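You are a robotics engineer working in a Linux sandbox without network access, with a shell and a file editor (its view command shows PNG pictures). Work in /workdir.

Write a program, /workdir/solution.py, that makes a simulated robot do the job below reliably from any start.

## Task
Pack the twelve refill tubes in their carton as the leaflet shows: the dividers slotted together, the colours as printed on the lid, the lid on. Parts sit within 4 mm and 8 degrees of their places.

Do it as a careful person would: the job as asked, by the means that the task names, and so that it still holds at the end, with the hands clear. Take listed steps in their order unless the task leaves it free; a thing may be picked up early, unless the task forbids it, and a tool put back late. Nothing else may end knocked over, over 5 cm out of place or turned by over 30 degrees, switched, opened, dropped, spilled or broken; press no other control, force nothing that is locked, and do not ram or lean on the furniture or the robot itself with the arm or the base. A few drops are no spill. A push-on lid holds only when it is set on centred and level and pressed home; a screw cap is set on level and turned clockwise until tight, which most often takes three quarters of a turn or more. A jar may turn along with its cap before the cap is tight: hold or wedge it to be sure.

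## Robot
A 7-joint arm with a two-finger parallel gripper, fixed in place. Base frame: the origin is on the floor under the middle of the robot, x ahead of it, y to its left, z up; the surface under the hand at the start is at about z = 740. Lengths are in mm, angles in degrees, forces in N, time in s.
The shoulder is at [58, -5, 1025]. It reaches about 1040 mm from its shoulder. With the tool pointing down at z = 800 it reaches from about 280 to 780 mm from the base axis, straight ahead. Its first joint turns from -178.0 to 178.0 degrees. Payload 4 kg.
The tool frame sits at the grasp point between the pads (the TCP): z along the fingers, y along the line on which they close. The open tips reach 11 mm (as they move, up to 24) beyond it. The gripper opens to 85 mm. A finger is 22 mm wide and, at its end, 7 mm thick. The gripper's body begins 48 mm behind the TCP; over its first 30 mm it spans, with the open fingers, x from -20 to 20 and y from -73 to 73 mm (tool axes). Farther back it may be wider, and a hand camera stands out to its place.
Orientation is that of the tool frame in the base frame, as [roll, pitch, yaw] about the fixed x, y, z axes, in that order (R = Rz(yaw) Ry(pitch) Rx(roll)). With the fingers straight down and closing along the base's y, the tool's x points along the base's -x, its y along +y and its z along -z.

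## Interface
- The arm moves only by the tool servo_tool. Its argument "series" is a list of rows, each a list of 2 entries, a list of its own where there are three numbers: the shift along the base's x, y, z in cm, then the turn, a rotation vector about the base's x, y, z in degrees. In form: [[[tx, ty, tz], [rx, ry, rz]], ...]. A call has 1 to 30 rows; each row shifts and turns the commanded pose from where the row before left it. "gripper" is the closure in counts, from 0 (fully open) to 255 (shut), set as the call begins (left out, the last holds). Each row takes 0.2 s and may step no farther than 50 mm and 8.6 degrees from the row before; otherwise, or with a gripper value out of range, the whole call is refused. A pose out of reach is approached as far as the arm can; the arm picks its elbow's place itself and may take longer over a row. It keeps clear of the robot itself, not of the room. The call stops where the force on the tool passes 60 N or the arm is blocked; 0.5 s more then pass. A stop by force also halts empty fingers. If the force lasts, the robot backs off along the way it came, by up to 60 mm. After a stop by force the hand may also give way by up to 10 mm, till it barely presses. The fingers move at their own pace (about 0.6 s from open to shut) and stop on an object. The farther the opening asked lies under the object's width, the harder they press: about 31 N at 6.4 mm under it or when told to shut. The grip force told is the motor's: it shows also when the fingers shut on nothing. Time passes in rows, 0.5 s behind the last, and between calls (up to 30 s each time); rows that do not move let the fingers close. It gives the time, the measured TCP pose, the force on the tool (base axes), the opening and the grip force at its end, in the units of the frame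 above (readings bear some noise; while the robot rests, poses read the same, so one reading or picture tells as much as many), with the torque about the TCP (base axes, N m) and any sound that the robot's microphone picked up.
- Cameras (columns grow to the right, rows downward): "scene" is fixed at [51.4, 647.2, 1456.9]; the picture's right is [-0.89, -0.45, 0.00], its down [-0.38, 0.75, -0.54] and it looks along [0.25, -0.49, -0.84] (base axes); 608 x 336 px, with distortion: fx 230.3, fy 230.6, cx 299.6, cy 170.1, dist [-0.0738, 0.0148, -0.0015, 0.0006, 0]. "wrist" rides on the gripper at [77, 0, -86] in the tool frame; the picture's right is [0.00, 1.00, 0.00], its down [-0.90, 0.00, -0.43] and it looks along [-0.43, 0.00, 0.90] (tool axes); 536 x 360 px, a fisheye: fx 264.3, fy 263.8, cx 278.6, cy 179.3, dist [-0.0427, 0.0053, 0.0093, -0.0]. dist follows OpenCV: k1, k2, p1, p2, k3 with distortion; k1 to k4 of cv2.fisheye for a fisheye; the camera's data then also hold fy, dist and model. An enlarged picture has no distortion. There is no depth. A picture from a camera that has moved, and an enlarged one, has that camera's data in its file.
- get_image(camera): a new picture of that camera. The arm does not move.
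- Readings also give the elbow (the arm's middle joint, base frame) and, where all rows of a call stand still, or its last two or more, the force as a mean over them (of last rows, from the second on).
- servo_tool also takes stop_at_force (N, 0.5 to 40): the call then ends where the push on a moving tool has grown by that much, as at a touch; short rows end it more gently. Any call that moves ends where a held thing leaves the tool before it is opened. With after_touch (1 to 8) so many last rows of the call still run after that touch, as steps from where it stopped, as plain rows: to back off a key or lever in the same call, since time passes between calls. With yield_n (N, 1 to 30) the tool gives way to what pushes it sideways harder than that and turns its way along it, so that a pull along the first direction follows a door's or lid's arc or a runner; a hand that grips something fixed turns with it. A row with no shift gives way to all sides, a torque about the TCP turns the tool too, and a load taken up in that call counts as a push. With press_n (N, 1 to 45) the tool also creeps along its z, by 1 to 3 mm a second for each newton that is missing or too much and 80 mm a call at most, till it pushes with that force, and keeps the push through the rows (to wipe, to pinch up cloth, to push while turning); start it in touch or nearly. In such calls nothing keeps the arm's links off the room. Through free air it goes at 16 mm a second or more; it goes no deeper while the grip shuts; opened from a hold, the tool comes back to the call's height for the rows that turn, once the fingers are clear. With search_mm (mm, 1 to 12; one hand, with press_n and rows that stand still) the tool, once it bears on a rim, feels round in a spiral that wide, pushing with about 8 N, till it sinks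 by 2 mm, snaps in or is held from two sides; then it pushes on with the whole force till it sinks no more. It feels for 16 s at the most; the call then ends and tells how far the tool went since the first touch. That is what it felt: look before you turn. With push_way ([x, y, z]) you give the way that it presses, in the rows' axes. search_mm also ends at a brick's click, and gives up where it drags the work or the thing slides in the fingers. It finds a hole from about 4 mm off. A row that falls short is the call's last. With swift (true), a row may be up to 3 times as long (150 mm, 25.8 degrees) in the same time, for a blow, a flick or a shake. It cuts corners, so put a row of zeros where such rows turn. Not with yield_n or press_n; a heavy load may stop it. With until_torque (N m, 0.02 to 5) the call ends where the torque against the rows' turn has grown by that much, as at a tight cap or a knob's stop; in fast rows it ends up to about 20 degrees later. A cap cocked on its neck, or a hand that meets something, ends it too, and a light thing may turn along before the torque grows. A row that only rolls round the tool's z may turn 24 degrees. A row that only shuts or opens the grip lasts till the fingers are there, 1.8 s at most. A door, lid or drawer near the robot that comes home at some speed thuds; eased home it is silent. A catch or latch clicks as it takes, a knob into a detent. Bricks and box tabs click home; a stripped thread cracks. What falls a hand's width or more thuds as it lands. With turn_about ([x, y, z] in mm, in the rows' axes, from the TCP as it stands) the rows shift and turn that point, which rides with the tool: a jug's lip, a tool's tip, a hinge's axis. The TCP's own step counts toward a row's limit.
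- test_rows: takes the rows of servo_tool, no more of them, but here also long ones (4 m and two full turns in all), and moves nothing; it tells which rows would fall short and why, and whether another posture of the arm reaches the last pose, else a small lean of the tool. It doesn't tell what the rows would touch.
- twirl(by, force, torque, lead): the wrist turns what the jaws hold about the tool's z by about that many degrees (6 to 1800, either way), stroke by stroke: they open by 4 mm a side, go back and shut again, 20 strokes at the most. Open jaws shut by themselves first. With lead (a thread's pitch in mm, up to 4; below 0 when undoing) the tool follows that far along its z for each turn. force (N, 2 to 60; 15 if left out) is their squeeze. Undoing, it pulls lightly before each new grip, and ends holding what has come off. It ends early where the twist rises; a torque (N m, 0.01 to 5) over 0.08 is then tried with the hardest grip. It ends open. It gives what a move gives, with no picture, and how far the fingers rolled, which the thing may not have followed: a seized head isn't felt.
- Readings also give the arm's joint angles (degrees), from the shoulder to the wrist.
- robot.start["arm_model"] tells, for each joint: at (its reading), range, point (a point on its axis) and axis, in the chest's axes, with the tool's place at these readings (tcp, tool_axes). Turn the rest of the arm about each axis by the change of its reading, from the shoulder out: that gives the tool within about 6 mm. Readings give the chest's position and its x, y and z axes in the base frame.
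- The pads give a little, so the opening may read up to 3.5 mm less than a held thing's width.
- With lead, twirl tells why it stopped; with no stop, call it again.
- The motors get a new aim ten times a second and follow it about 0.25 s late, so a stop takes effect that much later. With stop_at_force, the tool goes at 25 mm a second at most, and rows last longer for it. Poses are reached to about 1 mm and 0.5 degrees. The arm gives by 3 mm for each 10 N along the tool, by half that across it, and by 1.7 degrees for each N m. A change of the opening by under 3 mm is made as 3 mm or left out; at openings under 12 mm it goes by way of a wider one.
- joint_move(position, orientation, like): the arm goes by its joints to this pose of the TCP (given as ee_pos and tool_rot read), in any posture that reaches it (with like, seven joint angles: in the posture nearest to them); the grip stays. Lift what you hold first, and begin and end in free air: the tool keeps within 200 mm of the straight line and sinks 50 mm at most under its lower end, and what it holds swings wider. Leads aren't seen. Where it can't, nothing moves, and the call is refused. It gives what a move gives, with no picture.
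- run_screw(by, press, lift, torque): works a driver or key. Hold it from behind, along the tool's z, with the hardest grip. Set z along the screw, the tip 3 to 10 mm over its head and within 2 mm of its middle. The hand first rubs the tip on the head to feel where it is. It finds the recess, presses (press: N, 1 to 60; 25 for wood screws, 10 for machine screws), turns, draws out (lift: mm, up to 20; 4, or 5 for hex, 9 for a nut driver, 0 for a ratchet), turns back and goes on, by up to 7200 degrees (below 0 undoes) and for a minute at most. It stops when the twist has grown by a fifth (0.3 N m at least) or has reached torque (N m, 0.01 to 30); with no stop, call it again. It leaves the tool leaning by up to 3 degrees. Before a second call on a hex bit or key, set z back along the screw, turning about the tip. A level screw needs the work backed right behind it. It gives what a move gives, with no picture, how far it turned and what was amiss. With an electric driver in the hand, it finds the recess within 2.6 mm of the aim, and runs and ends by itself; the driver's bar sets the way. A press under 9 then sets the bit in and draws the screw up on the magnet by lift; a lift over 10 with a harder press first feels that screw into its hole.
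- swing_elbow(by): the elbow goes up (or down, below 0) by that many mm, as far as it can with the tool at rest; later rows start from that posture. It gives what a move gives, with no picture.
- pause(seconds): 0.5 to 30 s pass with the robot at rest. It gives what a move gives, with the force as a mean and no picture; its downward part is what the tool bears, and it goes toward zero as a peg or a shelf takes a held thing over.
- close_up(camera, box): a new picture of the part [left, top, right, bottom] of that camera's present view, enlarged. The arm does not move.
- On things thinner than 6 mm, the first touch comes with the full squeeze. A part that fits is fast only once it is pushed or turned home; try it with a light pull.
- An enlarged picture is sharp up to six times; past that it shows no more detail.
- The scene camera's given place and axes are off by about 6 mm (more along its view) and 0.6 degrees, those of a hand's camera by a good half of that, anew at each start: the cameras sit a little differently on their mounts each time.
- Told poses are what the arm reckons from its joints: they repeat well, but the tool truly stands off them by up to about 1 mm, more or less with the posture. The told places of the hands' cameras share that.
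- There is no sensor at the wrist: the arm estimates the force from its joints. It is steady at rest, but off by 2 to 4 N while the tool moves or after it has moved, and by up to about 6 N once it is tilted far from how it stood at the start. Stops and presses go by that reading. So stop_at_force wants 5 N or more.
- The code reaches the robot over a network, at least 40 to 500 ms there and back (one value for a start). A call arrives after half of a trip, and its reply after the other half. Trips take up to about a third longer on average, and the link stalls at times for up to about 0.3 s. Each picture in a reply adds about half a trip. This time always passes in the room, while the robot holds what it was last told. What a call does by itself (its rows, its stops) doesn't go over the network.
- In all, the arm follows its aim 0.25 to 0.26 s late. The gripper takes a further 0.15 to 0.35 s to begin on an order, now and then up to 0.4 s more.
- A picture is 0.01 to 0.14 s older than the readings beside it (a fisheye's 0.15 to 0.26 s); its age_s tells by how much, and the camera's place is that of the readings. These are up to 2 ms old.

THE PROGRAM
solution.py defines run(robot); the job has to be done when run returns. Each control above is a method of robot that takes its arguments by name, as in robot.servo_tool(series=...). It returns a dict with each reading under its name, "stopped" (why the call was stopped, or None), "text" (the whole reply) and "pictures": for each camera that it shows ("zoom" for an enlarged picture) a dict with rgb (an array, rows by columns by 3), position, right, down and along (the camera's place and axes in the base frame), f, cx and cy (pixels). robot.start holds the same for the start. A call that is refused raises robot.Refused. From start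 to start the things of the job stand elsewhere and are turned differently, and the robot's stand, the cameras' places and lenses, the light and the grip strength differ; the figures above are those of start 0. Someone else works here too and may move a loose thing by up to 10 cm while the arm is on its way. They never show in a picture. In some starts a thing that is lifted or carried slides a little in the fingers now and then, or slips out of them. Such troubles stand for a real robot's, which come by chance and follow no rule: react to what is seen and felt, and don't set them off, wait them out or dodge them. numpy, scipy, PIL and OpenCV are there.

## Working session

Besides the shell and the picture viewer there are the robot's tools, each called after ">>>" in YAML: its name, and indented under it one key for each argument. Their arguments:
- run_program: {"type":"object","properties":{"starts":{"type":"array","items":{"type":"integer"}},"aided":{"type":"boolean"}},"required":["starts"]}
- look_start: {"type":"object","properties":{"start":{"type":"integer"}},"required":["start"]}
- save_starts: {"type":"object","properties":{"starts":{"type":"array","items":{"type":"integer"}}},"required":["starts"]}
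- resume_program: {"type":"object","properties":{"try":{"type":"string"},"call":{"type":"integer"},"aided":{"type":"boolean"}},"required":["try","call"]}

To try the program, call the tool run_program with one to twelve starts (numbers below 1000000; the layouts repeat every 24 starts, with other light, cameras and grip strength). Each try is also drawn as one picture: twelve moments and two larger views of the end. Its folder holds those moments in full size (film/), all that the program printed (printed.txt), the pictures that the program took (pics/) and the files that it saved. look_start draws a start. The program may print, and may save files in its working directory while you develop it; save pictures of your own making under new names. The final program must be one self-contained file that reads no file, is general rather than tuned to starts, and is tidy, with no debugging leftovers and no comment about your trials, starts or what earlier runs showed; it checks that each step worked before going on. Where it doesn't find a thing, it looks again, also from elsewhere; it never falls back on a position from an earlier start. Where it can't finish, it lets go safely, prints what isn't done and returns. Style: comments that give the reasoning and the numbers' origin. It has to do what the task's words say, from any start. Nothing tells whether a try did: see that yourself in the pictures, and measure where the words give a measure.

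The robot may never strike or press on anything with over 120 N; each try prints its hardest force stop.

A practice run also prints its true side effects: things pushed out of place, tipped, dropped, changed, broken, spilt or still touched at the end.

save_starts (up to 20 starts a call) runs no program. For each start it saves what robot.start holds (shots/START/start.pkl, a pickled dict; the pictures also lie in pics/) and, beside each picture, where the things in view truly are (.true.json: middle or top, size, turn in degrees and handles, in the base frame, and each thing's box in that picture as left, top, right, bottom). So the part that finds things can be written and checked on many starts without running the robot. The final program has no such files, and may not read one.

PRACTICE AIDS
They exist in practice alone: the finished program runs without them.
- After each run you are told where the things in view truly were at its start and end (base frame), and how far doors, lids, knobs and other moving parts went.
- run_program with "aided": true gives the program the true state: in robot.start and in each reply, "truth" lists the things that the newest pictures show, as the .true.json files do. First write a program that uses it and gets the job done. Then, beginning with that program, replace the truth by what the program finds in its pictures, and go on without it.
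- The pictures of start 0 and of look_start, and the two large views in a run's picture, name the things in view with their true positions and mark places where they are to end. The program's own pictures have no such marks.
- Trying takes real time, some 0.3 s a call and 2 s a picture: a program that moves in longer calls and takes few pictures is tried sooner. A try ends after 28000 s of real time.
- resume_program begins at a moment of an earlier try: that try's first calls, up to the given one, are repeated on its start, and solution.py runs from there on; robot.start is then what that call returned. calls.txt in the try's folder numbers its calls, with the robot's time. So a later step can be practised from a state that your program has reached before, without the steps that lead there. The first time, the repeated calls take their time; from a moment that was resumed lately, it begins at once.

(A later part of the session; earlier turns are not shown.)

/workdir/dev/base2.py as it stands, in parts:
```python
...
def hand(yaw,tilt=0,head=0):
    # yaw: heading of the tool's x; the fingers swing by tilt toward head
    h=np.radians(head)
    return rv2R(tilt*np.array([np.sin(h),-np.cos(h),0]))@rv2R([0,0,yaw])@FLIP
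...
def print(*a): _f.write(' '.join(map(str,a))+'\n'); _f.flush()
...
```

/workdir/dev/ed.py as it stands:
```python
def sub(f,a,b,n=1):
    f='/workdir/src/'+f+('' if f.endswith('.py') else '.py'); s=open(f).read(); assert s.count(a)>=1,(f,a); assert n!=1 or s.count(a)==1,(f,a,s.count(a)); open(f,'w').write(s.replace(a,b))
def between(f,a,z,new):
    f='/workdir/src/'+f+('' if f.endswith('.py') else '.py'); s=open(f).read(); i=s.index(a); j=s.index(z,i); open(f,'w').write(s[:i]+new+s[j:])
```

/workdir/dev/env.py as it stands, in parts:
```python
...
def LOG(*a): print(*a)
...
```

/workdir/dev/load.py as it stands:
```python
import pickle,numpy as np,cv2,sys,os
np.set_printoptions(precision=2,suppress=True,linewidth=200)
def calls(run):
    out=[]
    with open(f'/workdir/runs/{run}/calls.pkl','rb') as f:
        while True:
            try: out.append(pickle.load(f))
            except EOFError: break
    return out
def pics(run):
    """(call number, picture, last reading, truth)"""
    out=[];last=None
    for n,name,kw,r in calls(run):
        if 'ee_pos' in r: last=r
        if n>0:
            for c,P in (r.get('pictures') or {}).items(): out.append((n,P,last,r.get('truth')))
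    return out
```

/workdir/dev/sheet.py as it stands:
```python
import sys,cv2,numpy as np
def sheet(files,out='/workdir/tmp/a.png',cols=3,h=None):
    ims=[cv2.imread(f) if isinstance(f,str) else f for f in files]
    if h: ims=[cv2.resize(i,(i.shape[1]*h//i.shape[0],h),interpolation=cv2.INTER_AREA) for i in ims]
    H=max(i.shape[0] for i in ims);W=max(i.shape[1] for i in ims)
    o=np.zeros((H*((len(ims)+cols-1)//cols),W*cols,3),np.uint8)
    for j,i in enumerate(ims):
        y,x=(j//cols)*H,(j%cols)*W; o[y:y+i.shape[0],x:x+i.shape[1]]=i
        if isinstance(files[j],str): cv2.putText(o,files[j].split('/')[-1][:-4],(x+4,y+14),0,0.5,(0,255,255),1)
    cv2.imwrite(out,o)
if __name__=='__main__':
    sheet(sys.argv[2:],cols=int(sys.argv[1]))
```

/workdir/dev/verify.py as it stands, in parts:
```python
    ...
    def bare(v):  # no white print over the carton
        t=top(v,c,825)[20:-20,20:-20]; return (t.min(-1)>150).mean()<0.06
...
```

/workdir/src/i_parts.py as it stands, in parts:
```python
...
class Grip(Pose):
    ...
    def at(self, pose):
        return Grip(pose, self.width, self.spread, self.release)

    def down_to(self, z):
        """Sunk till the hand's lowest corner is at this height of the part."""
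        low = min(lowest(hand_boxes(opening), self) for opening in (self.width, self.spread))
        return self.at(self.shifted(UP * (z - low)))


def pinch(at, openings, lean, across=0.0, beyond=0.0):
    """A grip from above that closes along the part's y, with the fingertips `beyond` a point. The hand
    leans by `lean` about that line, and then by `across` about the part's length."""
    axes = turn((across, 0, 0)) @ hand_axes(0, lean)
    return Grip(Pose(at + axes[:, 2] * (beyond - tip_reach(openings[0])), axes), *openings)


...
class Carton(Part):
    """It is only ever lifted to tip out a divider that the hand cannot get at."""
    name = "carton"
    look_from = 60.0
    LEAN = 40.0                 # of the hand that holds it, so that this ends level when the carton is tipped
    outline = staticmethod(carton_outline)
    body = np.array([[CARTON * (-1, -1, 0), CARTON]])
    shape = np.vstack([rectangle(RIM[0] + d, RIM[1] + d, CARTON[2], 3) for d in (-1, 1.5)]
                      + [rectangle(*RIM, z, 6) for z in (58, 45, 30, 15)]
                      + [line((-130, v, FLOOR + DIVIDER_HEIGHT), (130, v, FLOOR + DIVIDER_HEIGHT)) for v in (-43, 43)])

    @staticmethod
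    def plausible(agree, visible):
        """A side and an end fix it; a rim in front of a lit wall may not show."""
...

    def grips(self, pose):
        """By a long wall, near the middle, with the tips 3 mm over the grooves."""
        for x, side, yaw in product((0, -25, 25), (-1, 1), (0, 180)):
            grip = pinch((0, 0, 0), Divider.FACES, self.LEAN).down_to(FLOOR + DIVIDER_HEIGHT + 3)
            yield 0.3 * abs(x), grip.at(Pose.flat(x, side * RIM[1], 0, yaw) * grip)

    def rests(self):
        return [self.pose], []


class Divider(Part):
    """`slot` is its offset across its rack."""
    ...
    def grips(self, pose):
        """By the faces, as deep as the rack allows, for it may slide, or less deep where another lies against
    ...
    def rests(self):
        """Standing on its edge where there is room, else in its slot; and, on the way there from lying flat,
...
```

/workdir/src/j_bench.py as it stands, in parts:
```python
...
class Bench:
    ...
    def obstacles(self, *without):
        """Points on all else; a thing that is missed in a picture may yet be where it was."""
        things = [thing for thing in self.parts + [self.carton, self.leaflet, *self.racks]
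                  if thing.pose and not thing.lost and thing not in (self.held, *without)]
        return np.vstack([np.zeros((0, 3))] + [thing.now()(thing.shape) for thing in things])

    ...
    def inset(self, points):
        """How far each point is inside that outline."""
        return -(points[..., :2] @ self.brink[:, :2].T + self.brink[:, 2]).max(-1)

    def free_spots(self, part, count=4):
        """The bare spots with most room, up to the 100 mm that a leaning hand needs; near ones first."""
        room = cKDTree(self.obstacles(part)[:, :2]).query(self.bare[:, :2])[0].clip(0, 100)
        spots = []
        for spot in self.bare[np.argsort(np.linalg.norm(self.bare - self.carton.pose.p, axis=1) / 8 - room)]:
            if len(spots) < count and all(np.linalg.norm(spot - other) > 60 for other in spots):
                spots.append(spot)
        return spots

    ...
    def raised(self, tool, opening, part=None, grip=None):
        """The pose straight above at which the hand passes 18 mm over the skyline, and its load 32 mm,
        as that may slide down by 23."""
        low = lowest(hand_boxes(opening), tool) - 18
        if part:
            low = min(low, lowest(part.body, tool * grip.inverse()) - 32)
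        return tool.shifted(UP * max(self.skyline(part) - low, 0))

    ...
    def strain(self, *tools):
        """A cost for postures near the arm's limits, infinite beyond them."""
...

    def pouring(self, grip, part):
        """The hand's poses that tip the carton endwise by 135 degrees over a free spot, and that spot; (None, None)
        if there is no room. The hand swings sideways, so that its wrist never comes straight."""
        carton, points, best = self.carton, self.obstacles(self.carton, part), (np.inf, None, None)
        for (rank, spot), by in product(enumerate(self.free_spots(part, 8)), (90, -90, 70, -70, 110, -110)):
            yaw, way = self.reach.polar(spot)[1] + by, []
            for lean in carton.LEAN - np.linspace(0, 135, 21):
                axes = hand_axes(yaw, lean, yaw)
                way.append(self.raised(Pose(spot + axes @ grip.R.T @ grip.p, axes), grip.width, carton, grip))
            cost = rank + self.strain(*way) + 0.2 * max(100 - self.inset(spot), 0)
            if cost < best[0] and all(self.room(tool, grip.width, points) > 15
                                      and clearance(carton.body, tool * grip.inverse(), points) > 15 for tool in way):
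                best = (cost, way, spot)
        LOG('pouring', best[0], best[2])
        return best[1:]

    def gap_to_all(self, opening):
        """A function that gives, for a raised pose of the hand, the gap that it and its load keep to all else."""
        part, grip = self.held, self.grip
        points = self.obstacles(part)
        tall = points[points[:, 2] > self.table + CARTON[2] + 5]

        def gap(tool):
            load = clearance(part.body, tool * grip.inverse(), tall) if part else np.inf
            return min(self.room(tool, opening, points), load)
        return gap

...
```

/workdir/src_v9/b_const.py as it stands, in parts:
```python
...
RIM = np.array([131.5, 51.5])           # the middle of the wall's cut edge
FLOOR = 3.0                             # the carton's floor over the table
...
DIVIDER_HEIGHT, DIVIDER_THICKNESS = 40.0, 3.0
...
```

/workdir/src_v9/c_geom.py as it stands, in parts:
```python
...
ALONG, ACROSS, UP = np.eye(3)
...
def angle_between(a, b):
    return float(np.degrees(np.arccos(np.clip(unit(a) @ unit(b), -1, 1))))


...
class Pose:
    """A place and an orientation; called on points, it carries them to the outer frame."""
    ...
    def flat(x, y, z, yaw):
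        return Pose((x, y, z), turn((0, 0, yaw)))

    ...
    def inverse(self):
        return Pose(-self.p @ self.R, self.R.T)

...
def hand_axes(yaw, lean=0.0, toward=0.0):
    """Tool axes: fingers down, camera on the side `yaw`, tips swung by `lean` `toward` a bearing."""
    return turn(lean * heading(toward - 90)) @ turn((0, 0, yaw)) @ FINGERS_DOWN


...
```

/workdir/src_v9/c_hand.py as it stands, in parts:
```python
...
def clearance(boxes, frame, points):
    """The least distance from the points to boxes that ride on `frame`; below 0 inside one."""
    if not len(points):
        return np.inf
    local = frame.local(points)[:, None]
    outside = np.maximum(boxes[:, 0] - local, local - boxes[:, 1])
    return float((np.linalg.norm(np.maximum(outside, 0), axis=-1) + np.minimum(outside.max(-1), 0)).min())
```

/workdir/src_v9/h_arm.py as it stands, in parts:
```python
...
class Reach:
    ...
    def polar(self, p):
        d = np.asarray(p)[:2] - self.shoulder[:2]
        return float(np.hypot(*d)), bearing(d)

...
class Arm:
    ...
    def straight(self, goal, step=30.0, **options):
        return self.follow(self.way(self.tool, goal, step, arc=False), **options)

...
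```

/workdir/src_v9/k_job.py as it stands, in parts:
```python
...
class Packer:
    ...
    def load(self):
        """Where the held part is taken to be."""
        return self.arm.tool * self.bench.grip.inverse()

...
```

```bash
cd /workdir; cat src/a_head.py src/b_const.py src/c_geom.py src/c_hand.py src/h_arm.py; cat dev/t79.py
```

```text
"""Pack twelve refill tubes in their carton: short dividers, long divider, tubes, lid.

Lengths are in mm, angles in degrees, forces in N. Things are found by fitting their
known shapes to the wrist camera's pictures; every part is looked at just before it is
taken, again in the hand over the carton, and once more after it is let go.
"""
from bisect import bisect_left
from contextlib import suppress
from copy import copy
from functools import cached_property
from itertools import product

import cv2
import numpy as np
from scipy import ndimage
from scipy.optimize import least_squares
from scipy.spatial import ConvexHull, cKDTree
from scipy.spatial.transform import Rotation


# ---------------------------------------------------------------- the parts, measured

TABLE = 740.0                           # as the task gives it; the survey measures it
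COLOURS = ("red", "blue", "yellow")
PITCH = 44.0                            # between grooves, between cells, between the lid's dots
CARTON = np.array([133.0, 53.0, 70.0])  # half length, half width, height
RIM = np.array([131.5, 51.5])           # the middle of the wall's cut edge
FLOOR = 3.0                             # the carton's floor over the table
ROW = 22.25                             # a row of cells from the carton's middle
SHORT, LONG = 50.0, 129.5               # half lengths of the dividers
DIVIDER_HEIGHT, DIVIDER_THICKNESS = 40.0, 3.0
NOTCH = 20.0                            # how deep the dividers are slotted
RACK_HEIGHT, RACK_PITCH = 24.0, 32.0    # the dividers' holders, and the spacing of their slots
RACKED = 50.0                           # a racked divider's top over the table
TUBE_RADIUS, TUBE_HEIGHT = 16.0, 60.0   # the cap is the widest part
BODY_RADIUS, LABEL = 14.8, 7.2          # under the cap; the coloured label begins this high
LID = np.array([136.5, 57.0, 27.0])     # half length, half width, height
DOT_ROW, DOT_RADIUS = 30.8, 13.75       # the printed dots
BAR = np.array([41.0, 9.0, 27.0])       # the handle: half length, half width, top over the lid's
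CAMERA = np.array([76.9, 0.0, -86.3])   # the wrist camera's told place in the tool frame
MAT = np.array([95.0, 122.0, 108.0])    # the table's green mat in neutral light
LEAFLET = np.array([210.0, 297.0, 27.0])  # an A3 sheet: half width, slant height, lean back in degrees

# ---------------------------------------------------------------- geometry

ALONG, ACROSS, UP = np.eye(3)
FINGERS_DOWN = np.diag([1.0, -1.0, -1.0])


def wrap(angle, period=360.0):
    return (angle + period / 2) % period - period / 2


def unit(v):
    return v / np.maximum(np.linalg.norm(v, axis=-1, keepdims=True), 1e-9)


def heading(angle):
    return np.array([np.cos(np.radians(angle)), np.sin(np.radians(angle)), 0.0])


def bearing(v):
    return float(np.degrees(np.arctan2(v[1], v[0])))


def turn(vector):
    """Rotation matrix of a rotation vector given in degrees."""
    return cv2.Rodrigues(np.radians(np.asarray(vector, float)))[0]


def turn_of(matrix):
    return np.degrees(Rotation.from_matrix(matrix).as_rotvec())


def angle_between(a, b):
    return float(np.degrees(np.arccos(np.clip(unit(a) @ unit(b), -1, 1))))


def aligning(a, b):
    """Rotation matrix that turns one direction into another the short way."""
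    return turn(unit(np.cross(a, b)) * angle_between(a, b))


class Pose:
    """A place and an orientation; called on points, it carries them to the outer frame."""

    def __init__(self, p=(0, 0, 0), R=np.eye(3)):
        self.p, self.R = np.array(p, float), np.array(R, float)

    @staticmethod
    def flat(x, y, z, yaw):
        return Pose((x, y, z), turn((0, 0, yaw)))

    def __call__(self, points):
        return np.asarray(points, float) @ self.R.T + self.p

    def __mul__(self, other):
        return Pose(self(other.p), self.R @ other.R)

    def inverse(self):
        return Pose(-self.p @ self.R, self.R.T)

    def local(self, points):
        return (np.asarray(points, float) - self.p) @ self.R

    def shifted(self, by):
        return Pose(self.p + by, self.R)

    def nudged(self, six):
        """Shifted and turned along and about its own axes."""
        return self * Pose(six[:3], turn(six[3:]))

    def moved(self, six):
        """Shifted and turned along and about the outer axes."""
        return Pose(self.p + six[:3], turn(six[3:]) @ self.R)

    @property
    def yaw(self):
        return bearing(self.R[:, 0])

    @property
    def tilt(self):
        return angle_between(self.R[:, 2], UP)


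def apart(a, b):
    """How far two poses differ, with a degree counted as 2 mm, as at a long part's end."""
    return float(np.linalg.norm(a.p - b.p) + 2 * np.linalg.norm(turn_of(a.R @ b.R.T)))


def hand_axes(yaw, lean=0.0, toward=0.0):
    """Tool axes: fingers down, camera on the side `yaw`, tips swung by `lean` `toward` a bearing."""
    return turn(lean * heading(toward - 90)) @ turn((0, 0, yaw)) @ FINGERS_DOWN


def lean_and_yaw(R):
    """The reverse of hand_axes, with the lean as a rotation vector that turns along with the yaw."""
    lean = turn_of(aligning(-UP, R[:, 2]))
    yaw = bearing(turn(-lean) @ R[:, 0])
    return lean @ turn((0, 0, yaw)), yaw


# ---------------------------------------------------------------- the hand's shape

def tip_reach(opening):
    """How far the fingertips stand beyond the TCP: they swing on 57 mm links, 11 mm when open."""
    return np.sqrt(57.15 ** 2 - (opening / 2 - 4.9) ** 2) - 32.6


def hand_boxes(opening):
    """The hand as boxes (low corner, high corner) in the tool frame; the camera sees the first nine."""
    tip, y = tip_reach(opening), opening / 2
    finger = [((-11, y, tip - 6.5), (11, y + 7, tip)),
              ((-11, y, tip - 42), (11, y + 13.3, tip - 6.5)),
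              ((-19, y, tip - 62), (19, y + 33, tip - 42)),
              ((-19, 0.8 * y, -80), (19, max(y + 33, 63), tip - 62))]
    mirrored = [((x0, -y1, z0), (x1, -y0, z1)) for (x0, y0, z0), (x1, y1, z1) in finger]
    rest = [((-20, -40, -85), (20, 40, -48)),       # palm
            ((-52, -45, -150), (45, 45, -80)),      # motor
            ((45, -18, -130), (102, 18, -76)),      # camera
            ((40, -47, -180), (84, 47, -126)),      # the arm's own camera housing
            ((-50, -50, -350), (50, 50, -150))]     # wrist
    return np.array(finger + mirrored + rest, float)


def box_corners(low, high):
    return np.array([(x, y, z) for x in (low[0], high[0]) for y in (low[1], high[1]) for z in (low[2], high[2])])


def lowest(boxes, frame):
    """The height of the lowest corner of boxes that ride on a frame."""
    return float(frame.p[2] + np.minimum(boxes[:, 0] * frame.R[2], boxes[:, 1] * frame.R[2]).sum(1).min())


def clearance(boxes, frame, points):
    """The least distance from the points to boxes that ride on `frame`; below 0 inside one."""
    if not len(points):
        return np.inf
    local = frame.local(points)[:, None]
    outside = np.maximum(boxes[:, 0] - local, local - boxes[:, 1])
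    return float((np.linalg.norm(np.maximum(outside, 0), axis=-1) + np.minimum(outside.max(-1), 0)).min())

# ---------------------------------------------------------------- the arm

class Reach:
    """Where the arm gets to, from its link lengths; the elbow is taken to point up."""

    def __init__(self, start):
        model = start["arm_model"]
        chest = Pose(start["chest position"], np.array(start["chest axes"]).T)
        point = chest(model["point"])
        self.shoulder = np.append(point[0][:2], point[1][2])
        axis = np.array(model["axis"]) @ chest.R.T
        self.upper = abs((point[3] - point[1]) @ axis[2])
        self.fore = abs((point[5] - point[3]) @ axis[4])
        self.hand = float(np.linalg.norm(chest(model["tcp"]) - point[5]))

    def polar(self, p):
        d = np.asarray(p)[:2] - self.shoulder[:2]
        return float(np.hypot(*d)), bearing(d)

    def point(self, radius, azimuth, z):
        return np.append(self.shoulder[:2] + radius * heading(azimuth)[:2], z)

    def posture(self, tool):
        """Spare length of the stretched arm, and the angles of joints 4 to 7."""
        wrist = tool.p - self.hand * tool.R[:, 2]
        radius, azimuth = self.polar(wrist)
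        rise = wrist[2] - self.shoulder[2]
        a, b, span = self.upper, self.fore, np.hypot(radius, rise)
        elbow = np.arccos(np.clip((span ** 2 - a * a - b * b) / (2 * a * b), -1, 1))
        pitch = np.pi / 2 - np.arctan2(rise, radius) + np.arctan2(a * np.sin(elbow), b + a * np.cos(elbow))
        M = (turn((0, 0, azimuth)) @ turn((0, np.degrees(pitch), 0))).T @ tool.R
        return (a + b - span, np.degrees(elbow), bearing(M[:, 2]), angle_between(M[:, 2], UP),
                wrap(180 - bearing((-M[2, 0], M[2, 1]))))

    def elbow_height(self, tool):
        wrist = tool.p - self.hand * tool.R[:, 2] - self.shoulder
        a, b, span = self.upper, self.fore, np.linalg.norm(wrist)
        lift = np.arccos(np.clip((a * a + span ** 2 - b * b) / (2 * a * span), -1, 1))
        return self.shoulder[2] + a * np.sin(np.arcsin(wrist[2] / span) + lift)

    def allows(self, tool, spare=8.0):
        """Inside the joints' ranges, and off the straight wrist where the servo would flail."""
        left, elbow, twist, bend, roll = self.posture(tool)
        return left >= spare and elbow < 135 and abs(twist) < 115 and 14 < bend < 108 and abs(roll) < 158


class Arm:
    """Moves to absolute poses through servo_tool, and keeps the last readings."""

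    STILL = [[0.0, 0.0, 0.0], [0.0, 0.0, 0.0]]

    def __init__(self, robot):
        self.robot = robot
        self.reach = Reach(robot.start)
        self.last = robot.start

    @property
    def tool(self):
        axes = Rotation.from_euler("xyz", self.last["tool_rot"], degrees=True).as_matrix()
        return Pose(self.last["ee_pos"], axes)

    @property
    def opening(self):
        return self.last["gripper_width"]

    @property
    def tangled(self):
        """Whether the wrist has passed through the straight position, which leaves joint 7 half a turn off, or
        the upper arm leans backward, with joint 1 turned away from the hand and toward its stop."""
        joints = self.last["joint angles"]
        return joints[5] < 0 or abs(joints[0] - self.reach.polar(self.tool.p)[1]) > 90

    def way(self, start, goal, step=40.0, arc=True):
        """Poses from start to goal: round the shoulder, and turning the way that keeps joint 7 off its stop."""
        (lean0, yaw0), (lean1, yaw1) = lean_and_yaw(start.R), lean_and_yaw(goal.R)
        (r0, a0), (r1, a1) = self.reach.polar(start.p), self.reach.polar(goal.p)
        spin = wrap(yaw1 - yaw0)
        if arc:
            now = self.last["joint angles"][6]
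            roll = self.reach.posture(goal)[4] - now - wrap(self.reach.posture(start)[4] - now)
            spin += 360 * round((roll + a1 - a0 - spin) / 360)
        length = max(np.linalg.norm(goal.p - start.p), arc * np.radians(abs(a1 - a0)) * max(r0, r1))
        count = max(length / step, (abs(spin) + np.linalg.norm(lean1 - lean0)) / 7.5)
        # A long move starts and ends with a row of half the length, so that nothing is jerked.
        shares = np.ones(max(1, int(np.ceil(count - 1e-6))))
        if len(shares) > 2 and step > 10:
            shares = np.concatenate([[0.5], shares[1:], [0.5]])
        poses = []
        for s in np.cumsum(shares) / shares.sum():
            p = start.p + s * (goal.p - start.p)
            if arc:
                p = self.reach.point(r0 + s * (r1 - r0), a0 + s * (a1 - a0), p[2])
            poses.append(Pose(p, turn((0, 0, yaw0 + s * spin)) @ turn(lean0 + s * (lean1 - lean0)) @ FINGERS_DOWN))
        return poses

    def follow(self, poses, rest=1, **options):
        """Runs through the poses; False if the robot stopped or fell short on the way."""
        rows, before = [], self.tool
        for pose in poses:
            rows.append([((pose.p - before.p) / 10).tolist(), turn_of(pose.R @ before.R.T).tolist()])
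            before = pose
        rows += [self.STILL] * rest
        for first in range(0, len(rows), 30):
            self.last = self.robot.servo_tool(series=rows[first:first + 30], **options)
            if self.last["stopped"] or np.linalg.norm(self.tool.p - poses[min(first + 29, len(poses) - 1)].p) > 6:
                return False
        return True

    def straight(self, goal, step=30.0, **options):
        return self.follow(self.way(self.tool, goal, step, arc=False), **options)

    def raise_elbow(self):
        """The servo shares each turn of the hand with the elbow, which so creeps sideways and down."""
        if self.last["elbow"][2] < self.reach.elbow_height(self.tool) - 30:
            self.last = self.robot.swing_elbow(by=300)

    def unwind(self, tool):
        """Goes by the joints to a pose, with the elbow up and the wrist bent the usual way."""
        like = np.array([self.reach.polar(tool.p)[1], 10.0, 0.0, *self.reach.posture(tool)[1:]])
        angles = Rotation.from_matrix(tool.R).as_euler("xyz", degrees=True)
        try:
            self.last = self.robot.joint_move(position=tool.p.tolist(), orientation=angles.tolist(), like=like.tolist())
        except self.robot.Refused as reason:
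            print("The joints stay as they are:", reason)

    def grip(self, opening):
        """Counts for an opening, from the gripper's own readings; 0 shuts it with the full squeeze."""
        counts = np.interp(opening, (0, 2.9, 18.0, 33.3, 42.8, 85.1), (255, 245, 200, 155, 128, 0))
        self.last = self.robot.servo_tool(series=[self.STILL], gripper=int(round(counts)))
from env import *
import env
exec(open('/workdir/dev/rec.py').read().split('class Rec:')[0].replace("_f = open('log.txt', 'w')","_f=sys.stdout"))
class Rb: pass
for run in sys.argv[1:]:
    with open(f'/workdir/runs/{run}/calls.pkl','rb') as f:
        st=pickle.load(f)[3]
        while True:
            r=pickle.load(f)[3]; S=r.get('state')
            if S and S['bare'] and S['held'] is not None: break
    rb=Rb(); rb.start=st; k=Packer(rb); L=LOG; LOG=lambda *a:None; _restore(k,S); b=k.bench; part=b.held; b.held=b.grip=None; part.lost=True
    g=b.plan(b.carton,b.carton.pose,[b.carton.pose],0.0)
    way,spot=b.pouring(g,part) if g else (None,None)
    LOG=L
    print(run,g and g.p,spot,spot is not None and (round(b.inset(spot)),round(cKDTree(b.obstacles(part)[:,:2]).query(spot[:2])[0])),way and [np.round(k.reach.posture(way[i])).astype(int).tolist() for i in (0,10,20)],way and way[-1].p[2].round())
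```

```bash
cd /workdir/dev; cat ed.py multi.py h1.sh drop1.py build.sh; cat rec.py | head -120
```

```text
def sub(f,a,b,n=1):
    f='/workdir/src/'+f+('' if f.endswith('.py') else '.py'); s=open(f).read(); assert s.count(a)>=1,(f,a); assert n!=1 or s.count(a)==1,(f,a,s.count(a)); open(f,'w').write(s.replace(a,b))
def between(f,a,z,new):
    f='/workdir/src/'+f+('' if f.endswith('.py') else '.py'); s=open(f).read(); i=s.index(a); j=s.index(z,i); open(f,'w').write(s[:i]+new+s[j:])
# multi.py RUN:CALL ...: one solution.py that can go on from any of these moments (CALL = a picture call; resume at the move before it)
from load import *
import sys,os
os.system('sh /workdir/dev/build.sh'); T=[]
for a in sys.argv[1:]:
    run,n=a.split(':'); C=calls(run)
    n=min(m for m,name,_,r in C if m>=int(n) and 'state' in r and name=='get_image')
    S=[r for m,_,_,r in C if m==n][0]['state']; st=C[0][3]
    m,last=[(m,r) for m,_,_,r in C if m<=n and 'ee_pos' in r][-1]
    T.append((list(last['ee_pos']),{k:st[k] for k in ('arm_model','chest position','chest axes')},S)); print(run,m)
open('/workdir/solution.py','a').write(f'''
_T={T!r}
_S=[]
_rec=Rec.__init__
def _r(s,robot):
    _rec(s,robot); t=min(_T,key=lambda t:np.linalg.norm(np.subtract(t[0],robot.start['ee_pos']))); _S.append(t[2]); s.start=dict(t[1],**robot.start)
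Rec.__init__=_r
def _survey(k): _restore(k,_S[0])
Packer.survey=_survey
''')
cd /workdir; sh dev/build.sh; sed "s/SEED/${1:-0}/" dev/drop1.py >> solution.py; python3 -c "import ast;ast.parse(open('solution.py').read())"

# ======== development only: opens the fingers once on the way, to practise the recovery
_DROP = dict(kind=Divider, which=(0, 0, 1, 1, 2, 3, 4, 5), rows=(4, 22), seed=SEED)
_st = {}
_ga = Rec.__getattr__
def _dropper(s, name):
    call = _ga(s, name)
    if name != 'servo_tool': return call
    def servo(**kw):
        b = _P[0].bench; part = b.held; rows = kw['series']
        if not _st:
            rng = np.random.default_rng(int(abs(sum(s.start['ee_pos'])) * 10) + int(s.start['pictures']['wrist']['rgb'].sum() % 1000) + _DROP['seed'])
            _st.update(k=int(rng.choice(_DROP['which'])), m=int(rng.integers(*_DROP['rows'])) if rng.random() < 0.75 else int(rng.integers(5, 10)), part=None)
        if (part is not None and isinstance(part, _DROP['kind']) and _st['part'] is None and set(kw) == {'series'} and len(rows) > 2
                and sum(p.packed for p in b.parts if isinstance(p, _DROP['kind'])) >= _st['k']):
            m = _st['m']
            if m >= len(rows): _st['m'] = m - len(rows)
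            else:
                _st['part'] = part
                if m: call(series=rows[:m])
                LOG('DROP', part.name)
                call(series=rows[m:m + 2], gripper=int(np.interp(b.grip.width + 5, (0, 2.9, 18.0, 33.3, 42.8, 85.1), (255, 245, 200, 155, 128, 0))))
                r = dict(call(series=[Arm.STILL], gripper=255)); r['stopped'] = 'dropped'
                return r
        return call(**kw)
    return servo
Rec.__getattr__ = _dropper
_install = Packer.install
def _inst(k, parts, place):
    if _st.get('part') and _st['part'].packed and not any(d.lost or d.pose and not d.packed and not d.racked for d in k.bench.dividers):
        raise Impasse('RECOVERED %s' % [int(d.packed) for d in k.bench.dividers])
    if parts and not isinstance(parts[0], (Divider, _DROP['kind'])) and _DROP['kind'] is Divider:
        raise Impasse('dividers done')
    _install(k, parts, place)
Packer.install = _inst
_pr = print
def _run2(robot, _r=run):
    import builtins
    out = []
    old = builtins.print
    builtins.print = lambda *a: out.append(' '.join(map(str, a)))
    try: _r(robot)
    finally:
        builtins.print = old
        print(len(out), 'lines;', [l for l in out if l.startswith('Stopped')])
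run = _run2
cd /workdir && cat src/*.py dev/rec.py > solution.py && python3 -m py_compile solution.py && echo built

# ======== development only
import pickle as _pk, time as _tm
_f = open('log.txt', 'w')
def LOG(*a):
    with np.printoptions(precision=2, suppress=True, linewidth=200):
        _f.write(' '.join(('%.2f' % x if isinstance(x, float) and abs(x) < 1 else '%.1f' % x if isinstance(x, float) else 'P[%s|%s]' % (np.round(x.p, 1), np.round(turn_of(x.R), 1)) if isinstance(x, Pose) else str(x)) for x in a) + '\n'); _f.flush()
_P = []
_init = Packer.__init__
def _new(s, robot): _init(s, robot); _P.append(s)
Packer.__init__ = _new
def _things(b): return b.parts + [b.carton, b.leaflet, *b.racks]
def _pp(p): return p and (p.p.tolist(), p.R.tolist())
def _state():
    if not _P: return None
    k = _P[0]; b = k.bench
    return dict(things=[(_pp(t.pose), bool(t.known), bool(t.packed), bool(t.lost), t.places.index(t.place) if getattr(t, 'place', None) else None) for t in _things(b)],
                colours=b.lid.colours, home=_pp(b.lid.home), table=float(b.table), bare=b.bare is not None and b.bare.tolist(), brink=b.brink is not None and b.brink.tolist(), slots=[d.slot for d in b.dividers], mount=k.mount.tolist(), mat=k.mat is not None and k.mat.tolist(),
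                held=b.held and b.parts.index(b.held), grip=b.grip and (_pp(b.grip), b.grip.width, b.grip.spread, b.grip.release))
def _restore(k, S):
    b = k.bench; P = lambda p: p and Pose(*p)
    for t, (pose, t.known, t.packed, t.lost, place) in zip(_things(b), S['things']):
        t.pose = P(pose)
        if place is not None: t.place = t.places[place]
    b.lid.colours, b.lid.home, b.table, b.bare = S['colours'], P(S['home']), S['table'], np.array(S['bare'])
    b.brink = np.array(S.get('brink') or [[[-2e3,-2e3]],[[2e3,-2e3]],[[2e3,2e3]],[[-2e3,2e3]]], np.float32)
    if b.brink.ndim == 3: b.brink = ConvexHull(b.brink[:, 0]).equations
    for d, slot in zip(b.dividers, S.get('slots', [])): d.slot = slot
    k.mount, k.mat = np.array(S['mount']), np.array(S['mat'])
    if S['held'] is not None: b.held, b.grip = b.parts[S['held']], Grip(P(S['grip'][0]), *S['grip'][1:])
    LOG('mount', k.mount, b.carton.pose)
class Rec:
    def __init__(s, robot):
        s._r = robot; s.start = robot.start; s.Refused = robot.Refused; s.n = 0; s.last = robot.start
        s.f = open('calls.pkl', 'wb'); _pk.dump((0, 'start', {}, dict(robot.start)), s.f); s.f.flush()
    def __getattr__(s, name):
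        def call(**kw):
            s.n += 1
            r = getattr(s._r, name)(**kw)
            _pk.dump((s.n, name, kw, dict(r, state=_state())), s.f); s.f.flush()
            if 'ee_pos' in r:
                extra = [l for l in r['text'].split('\n') if not l.startswith(('time_s', 'ee_pos', 'tool_rot', 'contact_f', 'ft_t', 'gripper_', 'joint', 'elbow', 'chest', 'mean force'))]
                LOG('  #%d' % s.n, name[:5], len(kw.get('series', [])), ' '.join('%s=%s' % (k[:4], v) for k, v in kw.items() if k != 'series'), 't%.0f' % r['time_s'], *r['ee_pos'], '|', *[int(x) for x in r['tool_rot']], 'F', *[int(x) for x in r['contact_force']], 'w', r['gripper_width'], 'g%d' % r['gripper_force'], 'q', *[int(q) for q in r['joint angles']], ' | '.join(e[:110] for e in extra))
            else:
                LOG('  #%d' % s.n, name, kw.get('camera', ''))
            return r
        return call
_run = run
def run(robot):
    import builtins, traceback
    def _p(*a): LOG('PRINT', *a); builtins.print(*a)
    globals()['print'] = _p
    t = _tm.time()
    try: _run(Rec(robot))
    except Exception: LOG(traceback.format_exc()); raise
    finally: LOG('real', _tm.time() - t, 'cpu', _tm.process_time())
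```

```bash
cd /workdir/dev; cat > /tmp/e1.py <<'EOF'
from ed import *
sub('i_parts','''    LEAN = 40.0                 # of the hand that holds it, so that this ends level when the carton is tipped
''','')
between('i_parts','''    def grips(self, pose):
        """By a long wall''','''    def rests(self):
        return [self.pose], []''','''    def grips(self, pose):
        """By a long wall, near the middle, with the tips 3 mm over the grooves. The more the hand leans, the less
        it has to point upward when the carton is tipped."""
        for x, side, yaw, lean in product((0, -25, 25), (-1, 1), (0, 180), (40, 30, 20)):
            grip = pinch((0, 0, 0), Divider.FACES, lean).down_to(FLOOR + DIVIDER_HEIGHT + 3)
            yield 0.3 * abs(x) + 40 - lean, grip.at(Pose.flat(x, side * RIM[1], 0, yaw) * grip)

''')
sub('j_bench','''    def free_spots(self, part, count=4):
        """The bare spots with most room, up to the 100 mm that a leaning hand needs; near ones first."""
        room = cKDTree(self.obstacles(part)[:, :2]).query(self.bare[:, :2])[0].clip(0, 100)
''','''    def free_spots(self, part, count=4, enough=100.0):
        """The bare spots with most room, near ones first; 100 mm are enough for a leaning hand."""
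        room = cKDTree(self.obstacles(part)[:, :2]).query(self.bare[:, :2])[0].clip(0, enough)
''')
between('j_bench','''    def pouring(self, grip, part):''','''    def gap_to_all''','''    def pouring(self, grip, part):
        """The hand's poses that tip the carton endwise by 135 degrees over a free spot, and that spot; (None, None)
        if there is no room. The hand swings sideways, so that its wrist never comes straight."""
        carton, points, best = self.carton, self.obstacles(self.carton, part), (np.inf, None, None)
        for (rank, spot), by in product(enumerate(self.free_spots(part, 8, 160)), range(-120, 121, 10)):
            yaw, way = self.reach.polar(spot)[1] + by, []
            for lean in angle_between(grip.R[:, 2], -UP) - np.linspace(0, 135, 21):
                axes = hand_axes(yaw, lean, yaw)
                way.append(self.raised(Pose(spot + axes @ grip.R.T @ grip.p, axes), grip.width, carton, grip))
            cost = 2 * rank + self.strain(*way) + 0.2 * max(100 - self.inset(spot), 0)
            if cost < best[0] and all(self.room(tool, grip.width, points) > 15
                                      and clearance(carton.body, tool * grip.inverse(), points) > 15 for tool in way):
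                best = (cost, way, spot)
        LOG('pouring', best[0], best[2])
        return best[1:]

''')
EOF
python3 /tmp/e1.py; sh build.sh; ls -d ../runs/058_start* ../runs/072_start* ../runs/059_start* | xargs -n1 basename | tr '\n' ' '; cat env.py
```

```text
built
058_start112 058_start113 058_start114 058_start115 058_start116 058_start117 058_start118 058_start119 058_start120 058_start121 058_start122 058_start123 059_start112 072_start1022 072_start160 072_start161 072_start162 072_start163 072_start164 072_start165 072_start166 072_start167 072_start168 072_start169 072_start170 import glob
from load import *
from sheet import sheet
for _f in sorted(glob.glob('/workdir/src/*.py')): exec(compile(open(_f).read(),_f,'exec'))
def LOG(*a): print(*a)
def tool_of(last): return Pose(last['ee_pos'],Rotation.from_euler('xyz',last['tool_rot'],degrees=True).as_matrix())
def sights(run):
    out=[]
    for n,P,last,T in pics(run):
        if P.get('model')!='fisheye': continue
        t=tool_of(last)
        s=Sight(P,t,last['gripper_width']); s.n=n; s.truth=T; out.append(s)
    return out
def bgr(s): return s.rgb[...,::-1].copy()
def dots(im,px,c=(0,255,255),k=1):
    for p in np.reshape(px,(-1,2)): cv2.circle(im,tuple(((p+.5)*k*16-8).astype(int).tolist()),12,c,-1,cv2.LINE_AA,4)
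    return im
def paint(s):
    F=s.fields; o=np.zeros((s.height,s.width,3),np.float32)
    for k,c in dict(red=(0,0,255),blue=(255,60,0),yellow=(0,255,255),card=(40,90,140),mat=(0,90,0),white=(255,255,255)).items(): o+=F[k][...,None]*c
    return np.clip(o*(0.25+.75*s.clear[...,None])+(1-s.clear[...,None])*(60,0,60),0,255).astype(np.uint8)
SET=(0,1,4,5,10,14,15,17,22,23)
Pose.__repr__=lambda x:'P[%s|%s]' % (np.round(x.p, 1), np.round(turn_of(x.R), 1))Traceback (most recent call last):
  File "/tmp/e1.py", line 1, in <module>
    from ed import *
ModuleNotFoundError: No module named 'ed'
```

```bash
cd /workdir/dev; PYTHONPATH=. python3 /tmp/e1.py; sh build.sh; time python3 t79.py $(ls -d ../runs/058_start* ../runs/072_start16* | xargs -n1 basename)
```

```text
built
plan carton P[[374.5 481.1 740.2]|[  0.    0.  134.1]] 3.746738060775505 [  0. -40.   0.] [-15.72 -51.5   71.8 ]
pouring 1.9767185188386671 [527.8  282.6  740.18]
058_start112 [-15.72 -51.5   71.8 ] [527.8  282.6  740.18] (225, 104) [[30, 33, 33, 104, 124], [114, 66, -28, 79, 82], [132, 71, -79, 105, 38]] 946.0
plan carton P[[391.9 526.7 740.2]|[ 0.   0.  49.4]] 20.008616326516957 [  0. -20.   0.] [-8.36 51.5  72.74]
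pouring inf None
058_start113 [-8.36 51.5  72.74] None False None None
plan carton P[[469.  324.8 740.6]|[  0.    0.  128.7]] 4.7258925110586025 [  0. -40.   0.] [ 15.72 -51.5   71.8 ]
pouring 10.07954330839959 [207.51 376.2  740.63]
058_start114 [ 15.72 -51.5   71.8 ] [207.51 376.2  740.63] (65, 108) [[164, 79, -30, 85, -140], [229, 94, 29, 71, -70], [234, 95, 65, 105, -19]] 947.0
plan carton P[[354.1 399.3 740.4]|[  0.    0.  136.6]] 5.175230598349753 [  0. -40.   0.] [-15.72 -51.5   71.8 ]
pouring 6.512352159546289 [654.18  44.49 740.36]
058_start115 [-15.72 -51.5   71.8 ] [654.18  44.49 740.36] (142, 137) [[65, 49, -30, 99, -132], [166, 79, 29, 72, -81], [190, 85, 76, 103, -28]] 946.0
plan carton P[[240.5 387.2 740.1]|[ 0.   0.  54.4]] inf None None
058_start116 None None False None None
plan carton P[[341.5 473.2 741.2]|[ 0.   0.  93.8]] 9.919954385962516 [  0. -40.   0.] [-15.72 -51.5   71.8 ]
pouring 4.615866738981007 [506.39 375.96 741.23]
058_start117 [-15.72 -51.5   71.8 ] [506.39 375.96 741.23] (222, 93) [[76, 53, -30, 98, -133], [175, 82, 29, 72, -80], [200, 88, 75, 103, -26]] 947.0
plan carton P[[524.4 464.9 739.8]|[  0.    0.  128.1]] 4.083449370023201 [  0. -40.   0.] [-15.72  51.5   71.8 ]
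pouring 6.8238687589921305 [563.22 244.93 739.82]
058_start118 [-15.72  51.5   71.8 ] [563.22 244.93 739.82] (122, 78) [[98, 60, 29, 94, 136], [195, 87, -29, 71, 78], [217, 92, -73, 103, 23]] 946.0
plan carton P[[ 460.4 -510.3  740.3]|[  0.    0.  176.6]] 3.083388688133901 [  0. -40.   0.] [15.72 51.5  71.8 ]
pouring 12.744322491721597 [ 491.52 -371.06  740.28]
058_start119 [15.72 51.5  71.8 ] [ 491.52 -371.06  740.28] (121, 83) [[89, 58, -30, 96, -135], [188, 85, 29, 71, -79], [210, 90, 74, 103, -24]] 946.0
plan carton P[[468.1 501.5 740. ]|[  0.    0.  133.3]] 3.6021767635281017 [  0. -40.   0.] [-15.72 -51.5   71.8 ]
pouring 6.194670863159496 [341.86 442.91 739.97]
058_start120 [-15.72 -51.5   71.8 ] [341.86 442.91 739.97] (156, 60) [[51, 43, 32, 100, 127], [133, 71, -28, 77, 80], [148, 75, -77, 105, 35]] 946.0
plan carton P[[351.  545.  740.7]|[  0.    0.  137.8]] 3.0360488501678535 [  0. -40.   0.] [-15.72 -51.5   71.8 ]
pouring 10.508534741211161 [477.95 251.79 740.73]
058_start121 [-15.72 -51.5   71.8 ] [477.95 251.79 740.73] (118, 110) [[86, 57, 31, 94, 132], [163, 79, -29, 75, 77], [176, 82, -74, 105, 30]] 947.0
plan carton P[[337.2 456.5 739.7]|[ 0.   0.  27.2]] 13.152881482534616 [  0. -40.   0.] [-15.72  51.5   71.8 ]
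pouring 6.479923184371226 [290.9  553.15 739.68]
058_start122 [-15.72  51.5   71.8 ] [290.9  553.15 739.68] (197, 54) [[61, 48, 30, 100, 131], [163, 79, -29, 73, 81], [187, 85, -77, 103, 28]] 946.0
plan carton P[[251.4 400.7 738.9]|[ 0.  0. 63.]] inf None None
058_start123 None None False None None
plan carton P[[374.2 480.4 740.8]|[  0.    0.  134.1]] 3.752781852833328 [  0. -40.   0.] [-15.72 -51.5   71.8 ]
pouring 1.9929133516615558 [524.49 284.54 740.77]
072_start160 [-15.72 -51.5   71.8 ] [524.49 284.54 740.77] (225, 108) [[32, 34, 33, 104, 124], [115, 66, -28, 79, 82], [133, 71, -79, 105, 38]] 947.0
plan carton P[[392.  526.9 741.9]|[ 0.   0.  49.4]] 20.008475912598257 [  0. -20.   0.] [-8.36 51.5  72.74]
pouring inf None
072_start161 [-8.36 51.5  72.74] None False None None
plan carton P[[468.2 325.1 741. ]|[  0.    0.  128.8]] 4.72743966842607 [  0. -40.   0.] [ 15.72 -51.5   71.8 ]
pouring 10.091219007154274 [209.95 373.04 741.04]
072_start162 [ 15.72 -51.5   71.8 ] [209.95 373.04 741.04] (65, 110) [[165, 79, -30, 85, -140], [230, 95, 29, 71, -70], [236, 96, 65, 105, -19]] 947.0
plan carton P[[353.4 400.2 739.6]|[  0.    0.  136.5]] 5.174877994800289 [  0. -40.   0.] [-15.72 -51.5   71.8 ]
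pouring 2.5567074490685755 [650.53  27.08 739.61]
072_start163 [-15.72 -51.5   71.8 ] [650.53  27.08 739.61] (122, 150) [[69, 51, -30, 98, -132], [170, 80, 29, 72, -80], [193, 86, 76, 103, -27]] 945.0
plan carton P[[240.4 387.2 739.8]|[ 0.   0.  54.4]] inf None None
072_start164 None None False None None
plan carton P[[341.6 472.6 740.1]|[ 0.   0.  93.7]] 10.055615123847378 [  0. -40.   0.] [-15.72 -51.5   71.8 ]
pouring 2.63839426422877 [501.31 378.98 740.12]
072_start165 [-15.72 -51.5   71.8 ] [501.31 378.98 740.12] (222, 96) [[78, 54, -30, 97, -133], [178, 82, 29, 72, -80], [201, 88, 75, 103, -26]] 946.0
plan carton P[[524.2 465.1 739.6]|[  0.    0.  128.1]] 4.091561308219943 [  0. -40.   0.] [-15.72  51.5   71.8 ]
pouring 6.817730580160141 [565.54 242.91 739.63]
072_start166 [-15.72  51.5   71.8 ] [565.54 242.91 739.63] (122, 75) [[97, 60, 29, 94, 136], [195, 87, -29, 71, 78], [216, 91, -73, 103, 23]] 946.0
plan carton P[[ 460.1 -510.6  740.1]|[  0.    0.  176.6]] 3.082677559882954 [  0. -40.   0.] [15.72 51.5  71.8 ]
pouring 14.7497072430425 [ 489.24 -372.68  740.08]
072_start167 [15.72 51.5  71.8 ] [ 489.24 -372.68  740.08] (122, 86) [[90, 58, -30, 95, -135], [188, 85, 29, 71, -79], [210, 90, 74, 103, -24]] 946.0
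plan carton P[[467.5 500.6 741.3]|[  0.    0.  133.3]] 3.389581335181179 [  0. -40.   0.] [-15.72 -51.5   71.8 ]
pouring 6.077182250653744 [357.5  446.57 741.35]
072_start168 [-15.72 -51.5   71.8 ] [357.5  446.57 741.35] (170, 60) [[40, 38, 32, 102, 125], [122, 68, -28, 78, 81], [140, 73, -78, 105, 37]] 947.0
plan carton P[[351.2 545.9 740.8]|[  0.    0.  137.7]] 3.0214512476811732 [  0. -40.   0.] [-15.72 -51.5   71.8 ]
pouring 8.270084597292184 [499.01 271.25 740.84]
072_start169 [-15.72 -51.5   71.8 ] [499.01 271.25 740.84] (147, 109) [[59, 47, 32, 99, 128], [139, 73, -28, 76, 80], [155, 77, -76, 105, 34]] 947.0
real	0m11.561s
user	0m11.192s
sys	0m0.233s
```

```bash
cd /workdir/dev; cat > /tmp/e2.py <<'EOF'
from ed import *
sub('i_parts','''(0, 180), (40, 30, 20)):''','''(0, 180), (40, -40, 30, -30, 20)):''')
sub('i_parts','''0.3 * abs(x) + 40 - lean, grip''','''0.3 * abs(x) + 40 - abs(lean), grip''')
between('j_bench','''    def pouring(self, grip, part):''','''    def gap_to_all''','''    def pouring(self, grip, part):
        """The hand's poses that tip the carton endwise over a free spot, by 115 to 135 degrees, and that spot;
        (None, None) if there is no room."""
        carton, points, best = self.carton, self.obstacles(self.carton, part), (np.inf, None, None)
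        start = np.degrees(np.arcsin(grip.R[2, 0]))
        for (rank, spot), yaw, by in product(enumerate(self.free_spots(part, 8, 160)), range(0, 360, 10), (135, 125, 115)):
            turns = (hand_axes(yaw, lean, yaw) for lean in start - np.sign(start) * np.linspace(0, by, 21))
            way = [self.raised(Pose(spot + axes @ grip.R.T @ grip.p, axes), grip.width, carton, grip) for axes in turns]
            cost = 2 * rank + 135 - by + self.strain(*way) + 0.2 * max(100 - self.inset(spot), 0)
            if cost < best[0] and all(self.room(tool, grip.width, points) > 15
                                      and clearance(carton.body, tool * grip.inverse(), points) > 15 for tool in way):
                best = (cost, way, spot)
        LOG('pouring', best[0], best[2], best[1] and (best[1][-1] * grip.inverse()).tilt)
        return best[1:]

''')
EOF
PYTHONPATH=. python3 /tmp/e2.py; sh build.sh; time python3 t79.py 058_start112 058_start113 058_start116 058_start123 058_start120 058_start122; python3 -c "
import pickle
s=pickle.load(open('/workdir/runs/058_start113/calls.pkl','rb'))[3]; print(s['arm_model']['range'])"
```

```text
built
plan carton P[[374.5 481.1 740.2]|[  0.    0.  134.1]] 0.18198927836281487 [-0. 40.  0.] [15.72 51.5  71.8 ]
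pouring 4.8210339941382525 [527.8  282.6  740.18] 135.0
058_start112 [15.72 51.5  71.8 ] [527.8  282.6  740.18] (225, 104) [[33, 35, 33, 103, -57], [111, 64, -28, 80, -98], [125, 69, -79, 106, -141]] 946.0
plan carton P[[391.9 526.7 740.2]|[ 0.   0.  49.4]] 20.008616326516957 [  0. -20.   0.] [-8.36 51.5  72.74]
pouring 20.615598145034937 [422.87 365.68 740.22] 125.00000000000001
058_start113 [-8.36 51.5  72.74] [422.87 365.68 740.22] (160, 75) [[83, 56, -15, 87, -134], [220, 92, 48, 65, -70], [239, 96, 87, 107, -17]] 967.0
plan carton P[[240.5 387.2 740.1]|[ 0.   0.  54.4]] 7.500001206335968 [-0. 40.  0.] [ -9.28 -51.5   71.8 ]
pouring 9.14366433434778 [407.79 366.37 740.13] 135.0
058_start116 [ -9.28 -51.5   71.8 ] [407.79 366.37 740.13] (247, 95) [[92, 59, -33, 91, 52], [146, 75, 28, 76, 106], [147, 75, 75, 106, 147]] 928.0
plan carton P[[251.4 400.7 738.9]|[ 0.  0. 63.]] 7.50000530930472 [-0. 40.  0.] [ -9.28 -51.5   71.8 ]
pouring 5.284362763204917 [396.43 342.52 738.94] 135.0
058_start123 [ -9.28 -51.5   71.8 ] [396.43 342.52 738.94] (224, 98) [[118, 67, -33, 87, 49], [165, 79, 28, 74, 109], [161, 78, 72, 106, 150]] 927.0
plan carton P[[468.1 501.5 740. ]|[  0.    0.  133.3]] 0.32074430517519203 [-0. 40.  0.] [15.72 51.5  71.8 ]
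pouring 9.42311205014721 [341.86 442.91 739.97] 135.0
058_start120 [15.72 51.5  71.8 ] [341.86 442.91 739.97] (156, 60) [[45, 41, 31, 102, -52], [140, 73, -29, 75, -98], [163, 79, -78, 104, -147]] 946.0
plan carton P[[337.2 456.5 739.7]|[ 0.   0.  27.2]] 6.60581234540588 [-0. 40.  0.] [-15.72  51.5   71.8 ]
pouring 10.223628467139687 [290.9  553.15 739.68] 135.0
058_start122 [-15.72  51.5   71.8 ] [290.9  553.15 739.68] (197, 54) [[52, 44, 30, 103, -48], [171, 81, -29, 71, -97], [204, 89, -78, 101, -154]] 946.0
[[-175.0, 175.0], [-126.0, 126.0], [-175.0, 175.0], [2.0, 145.0], [-175.0, 175.0], [-117.0, 117.0], [-175.0, 175.0]]
real	0m11.826s
user	0m11.941s
sys	0m0.072s
```

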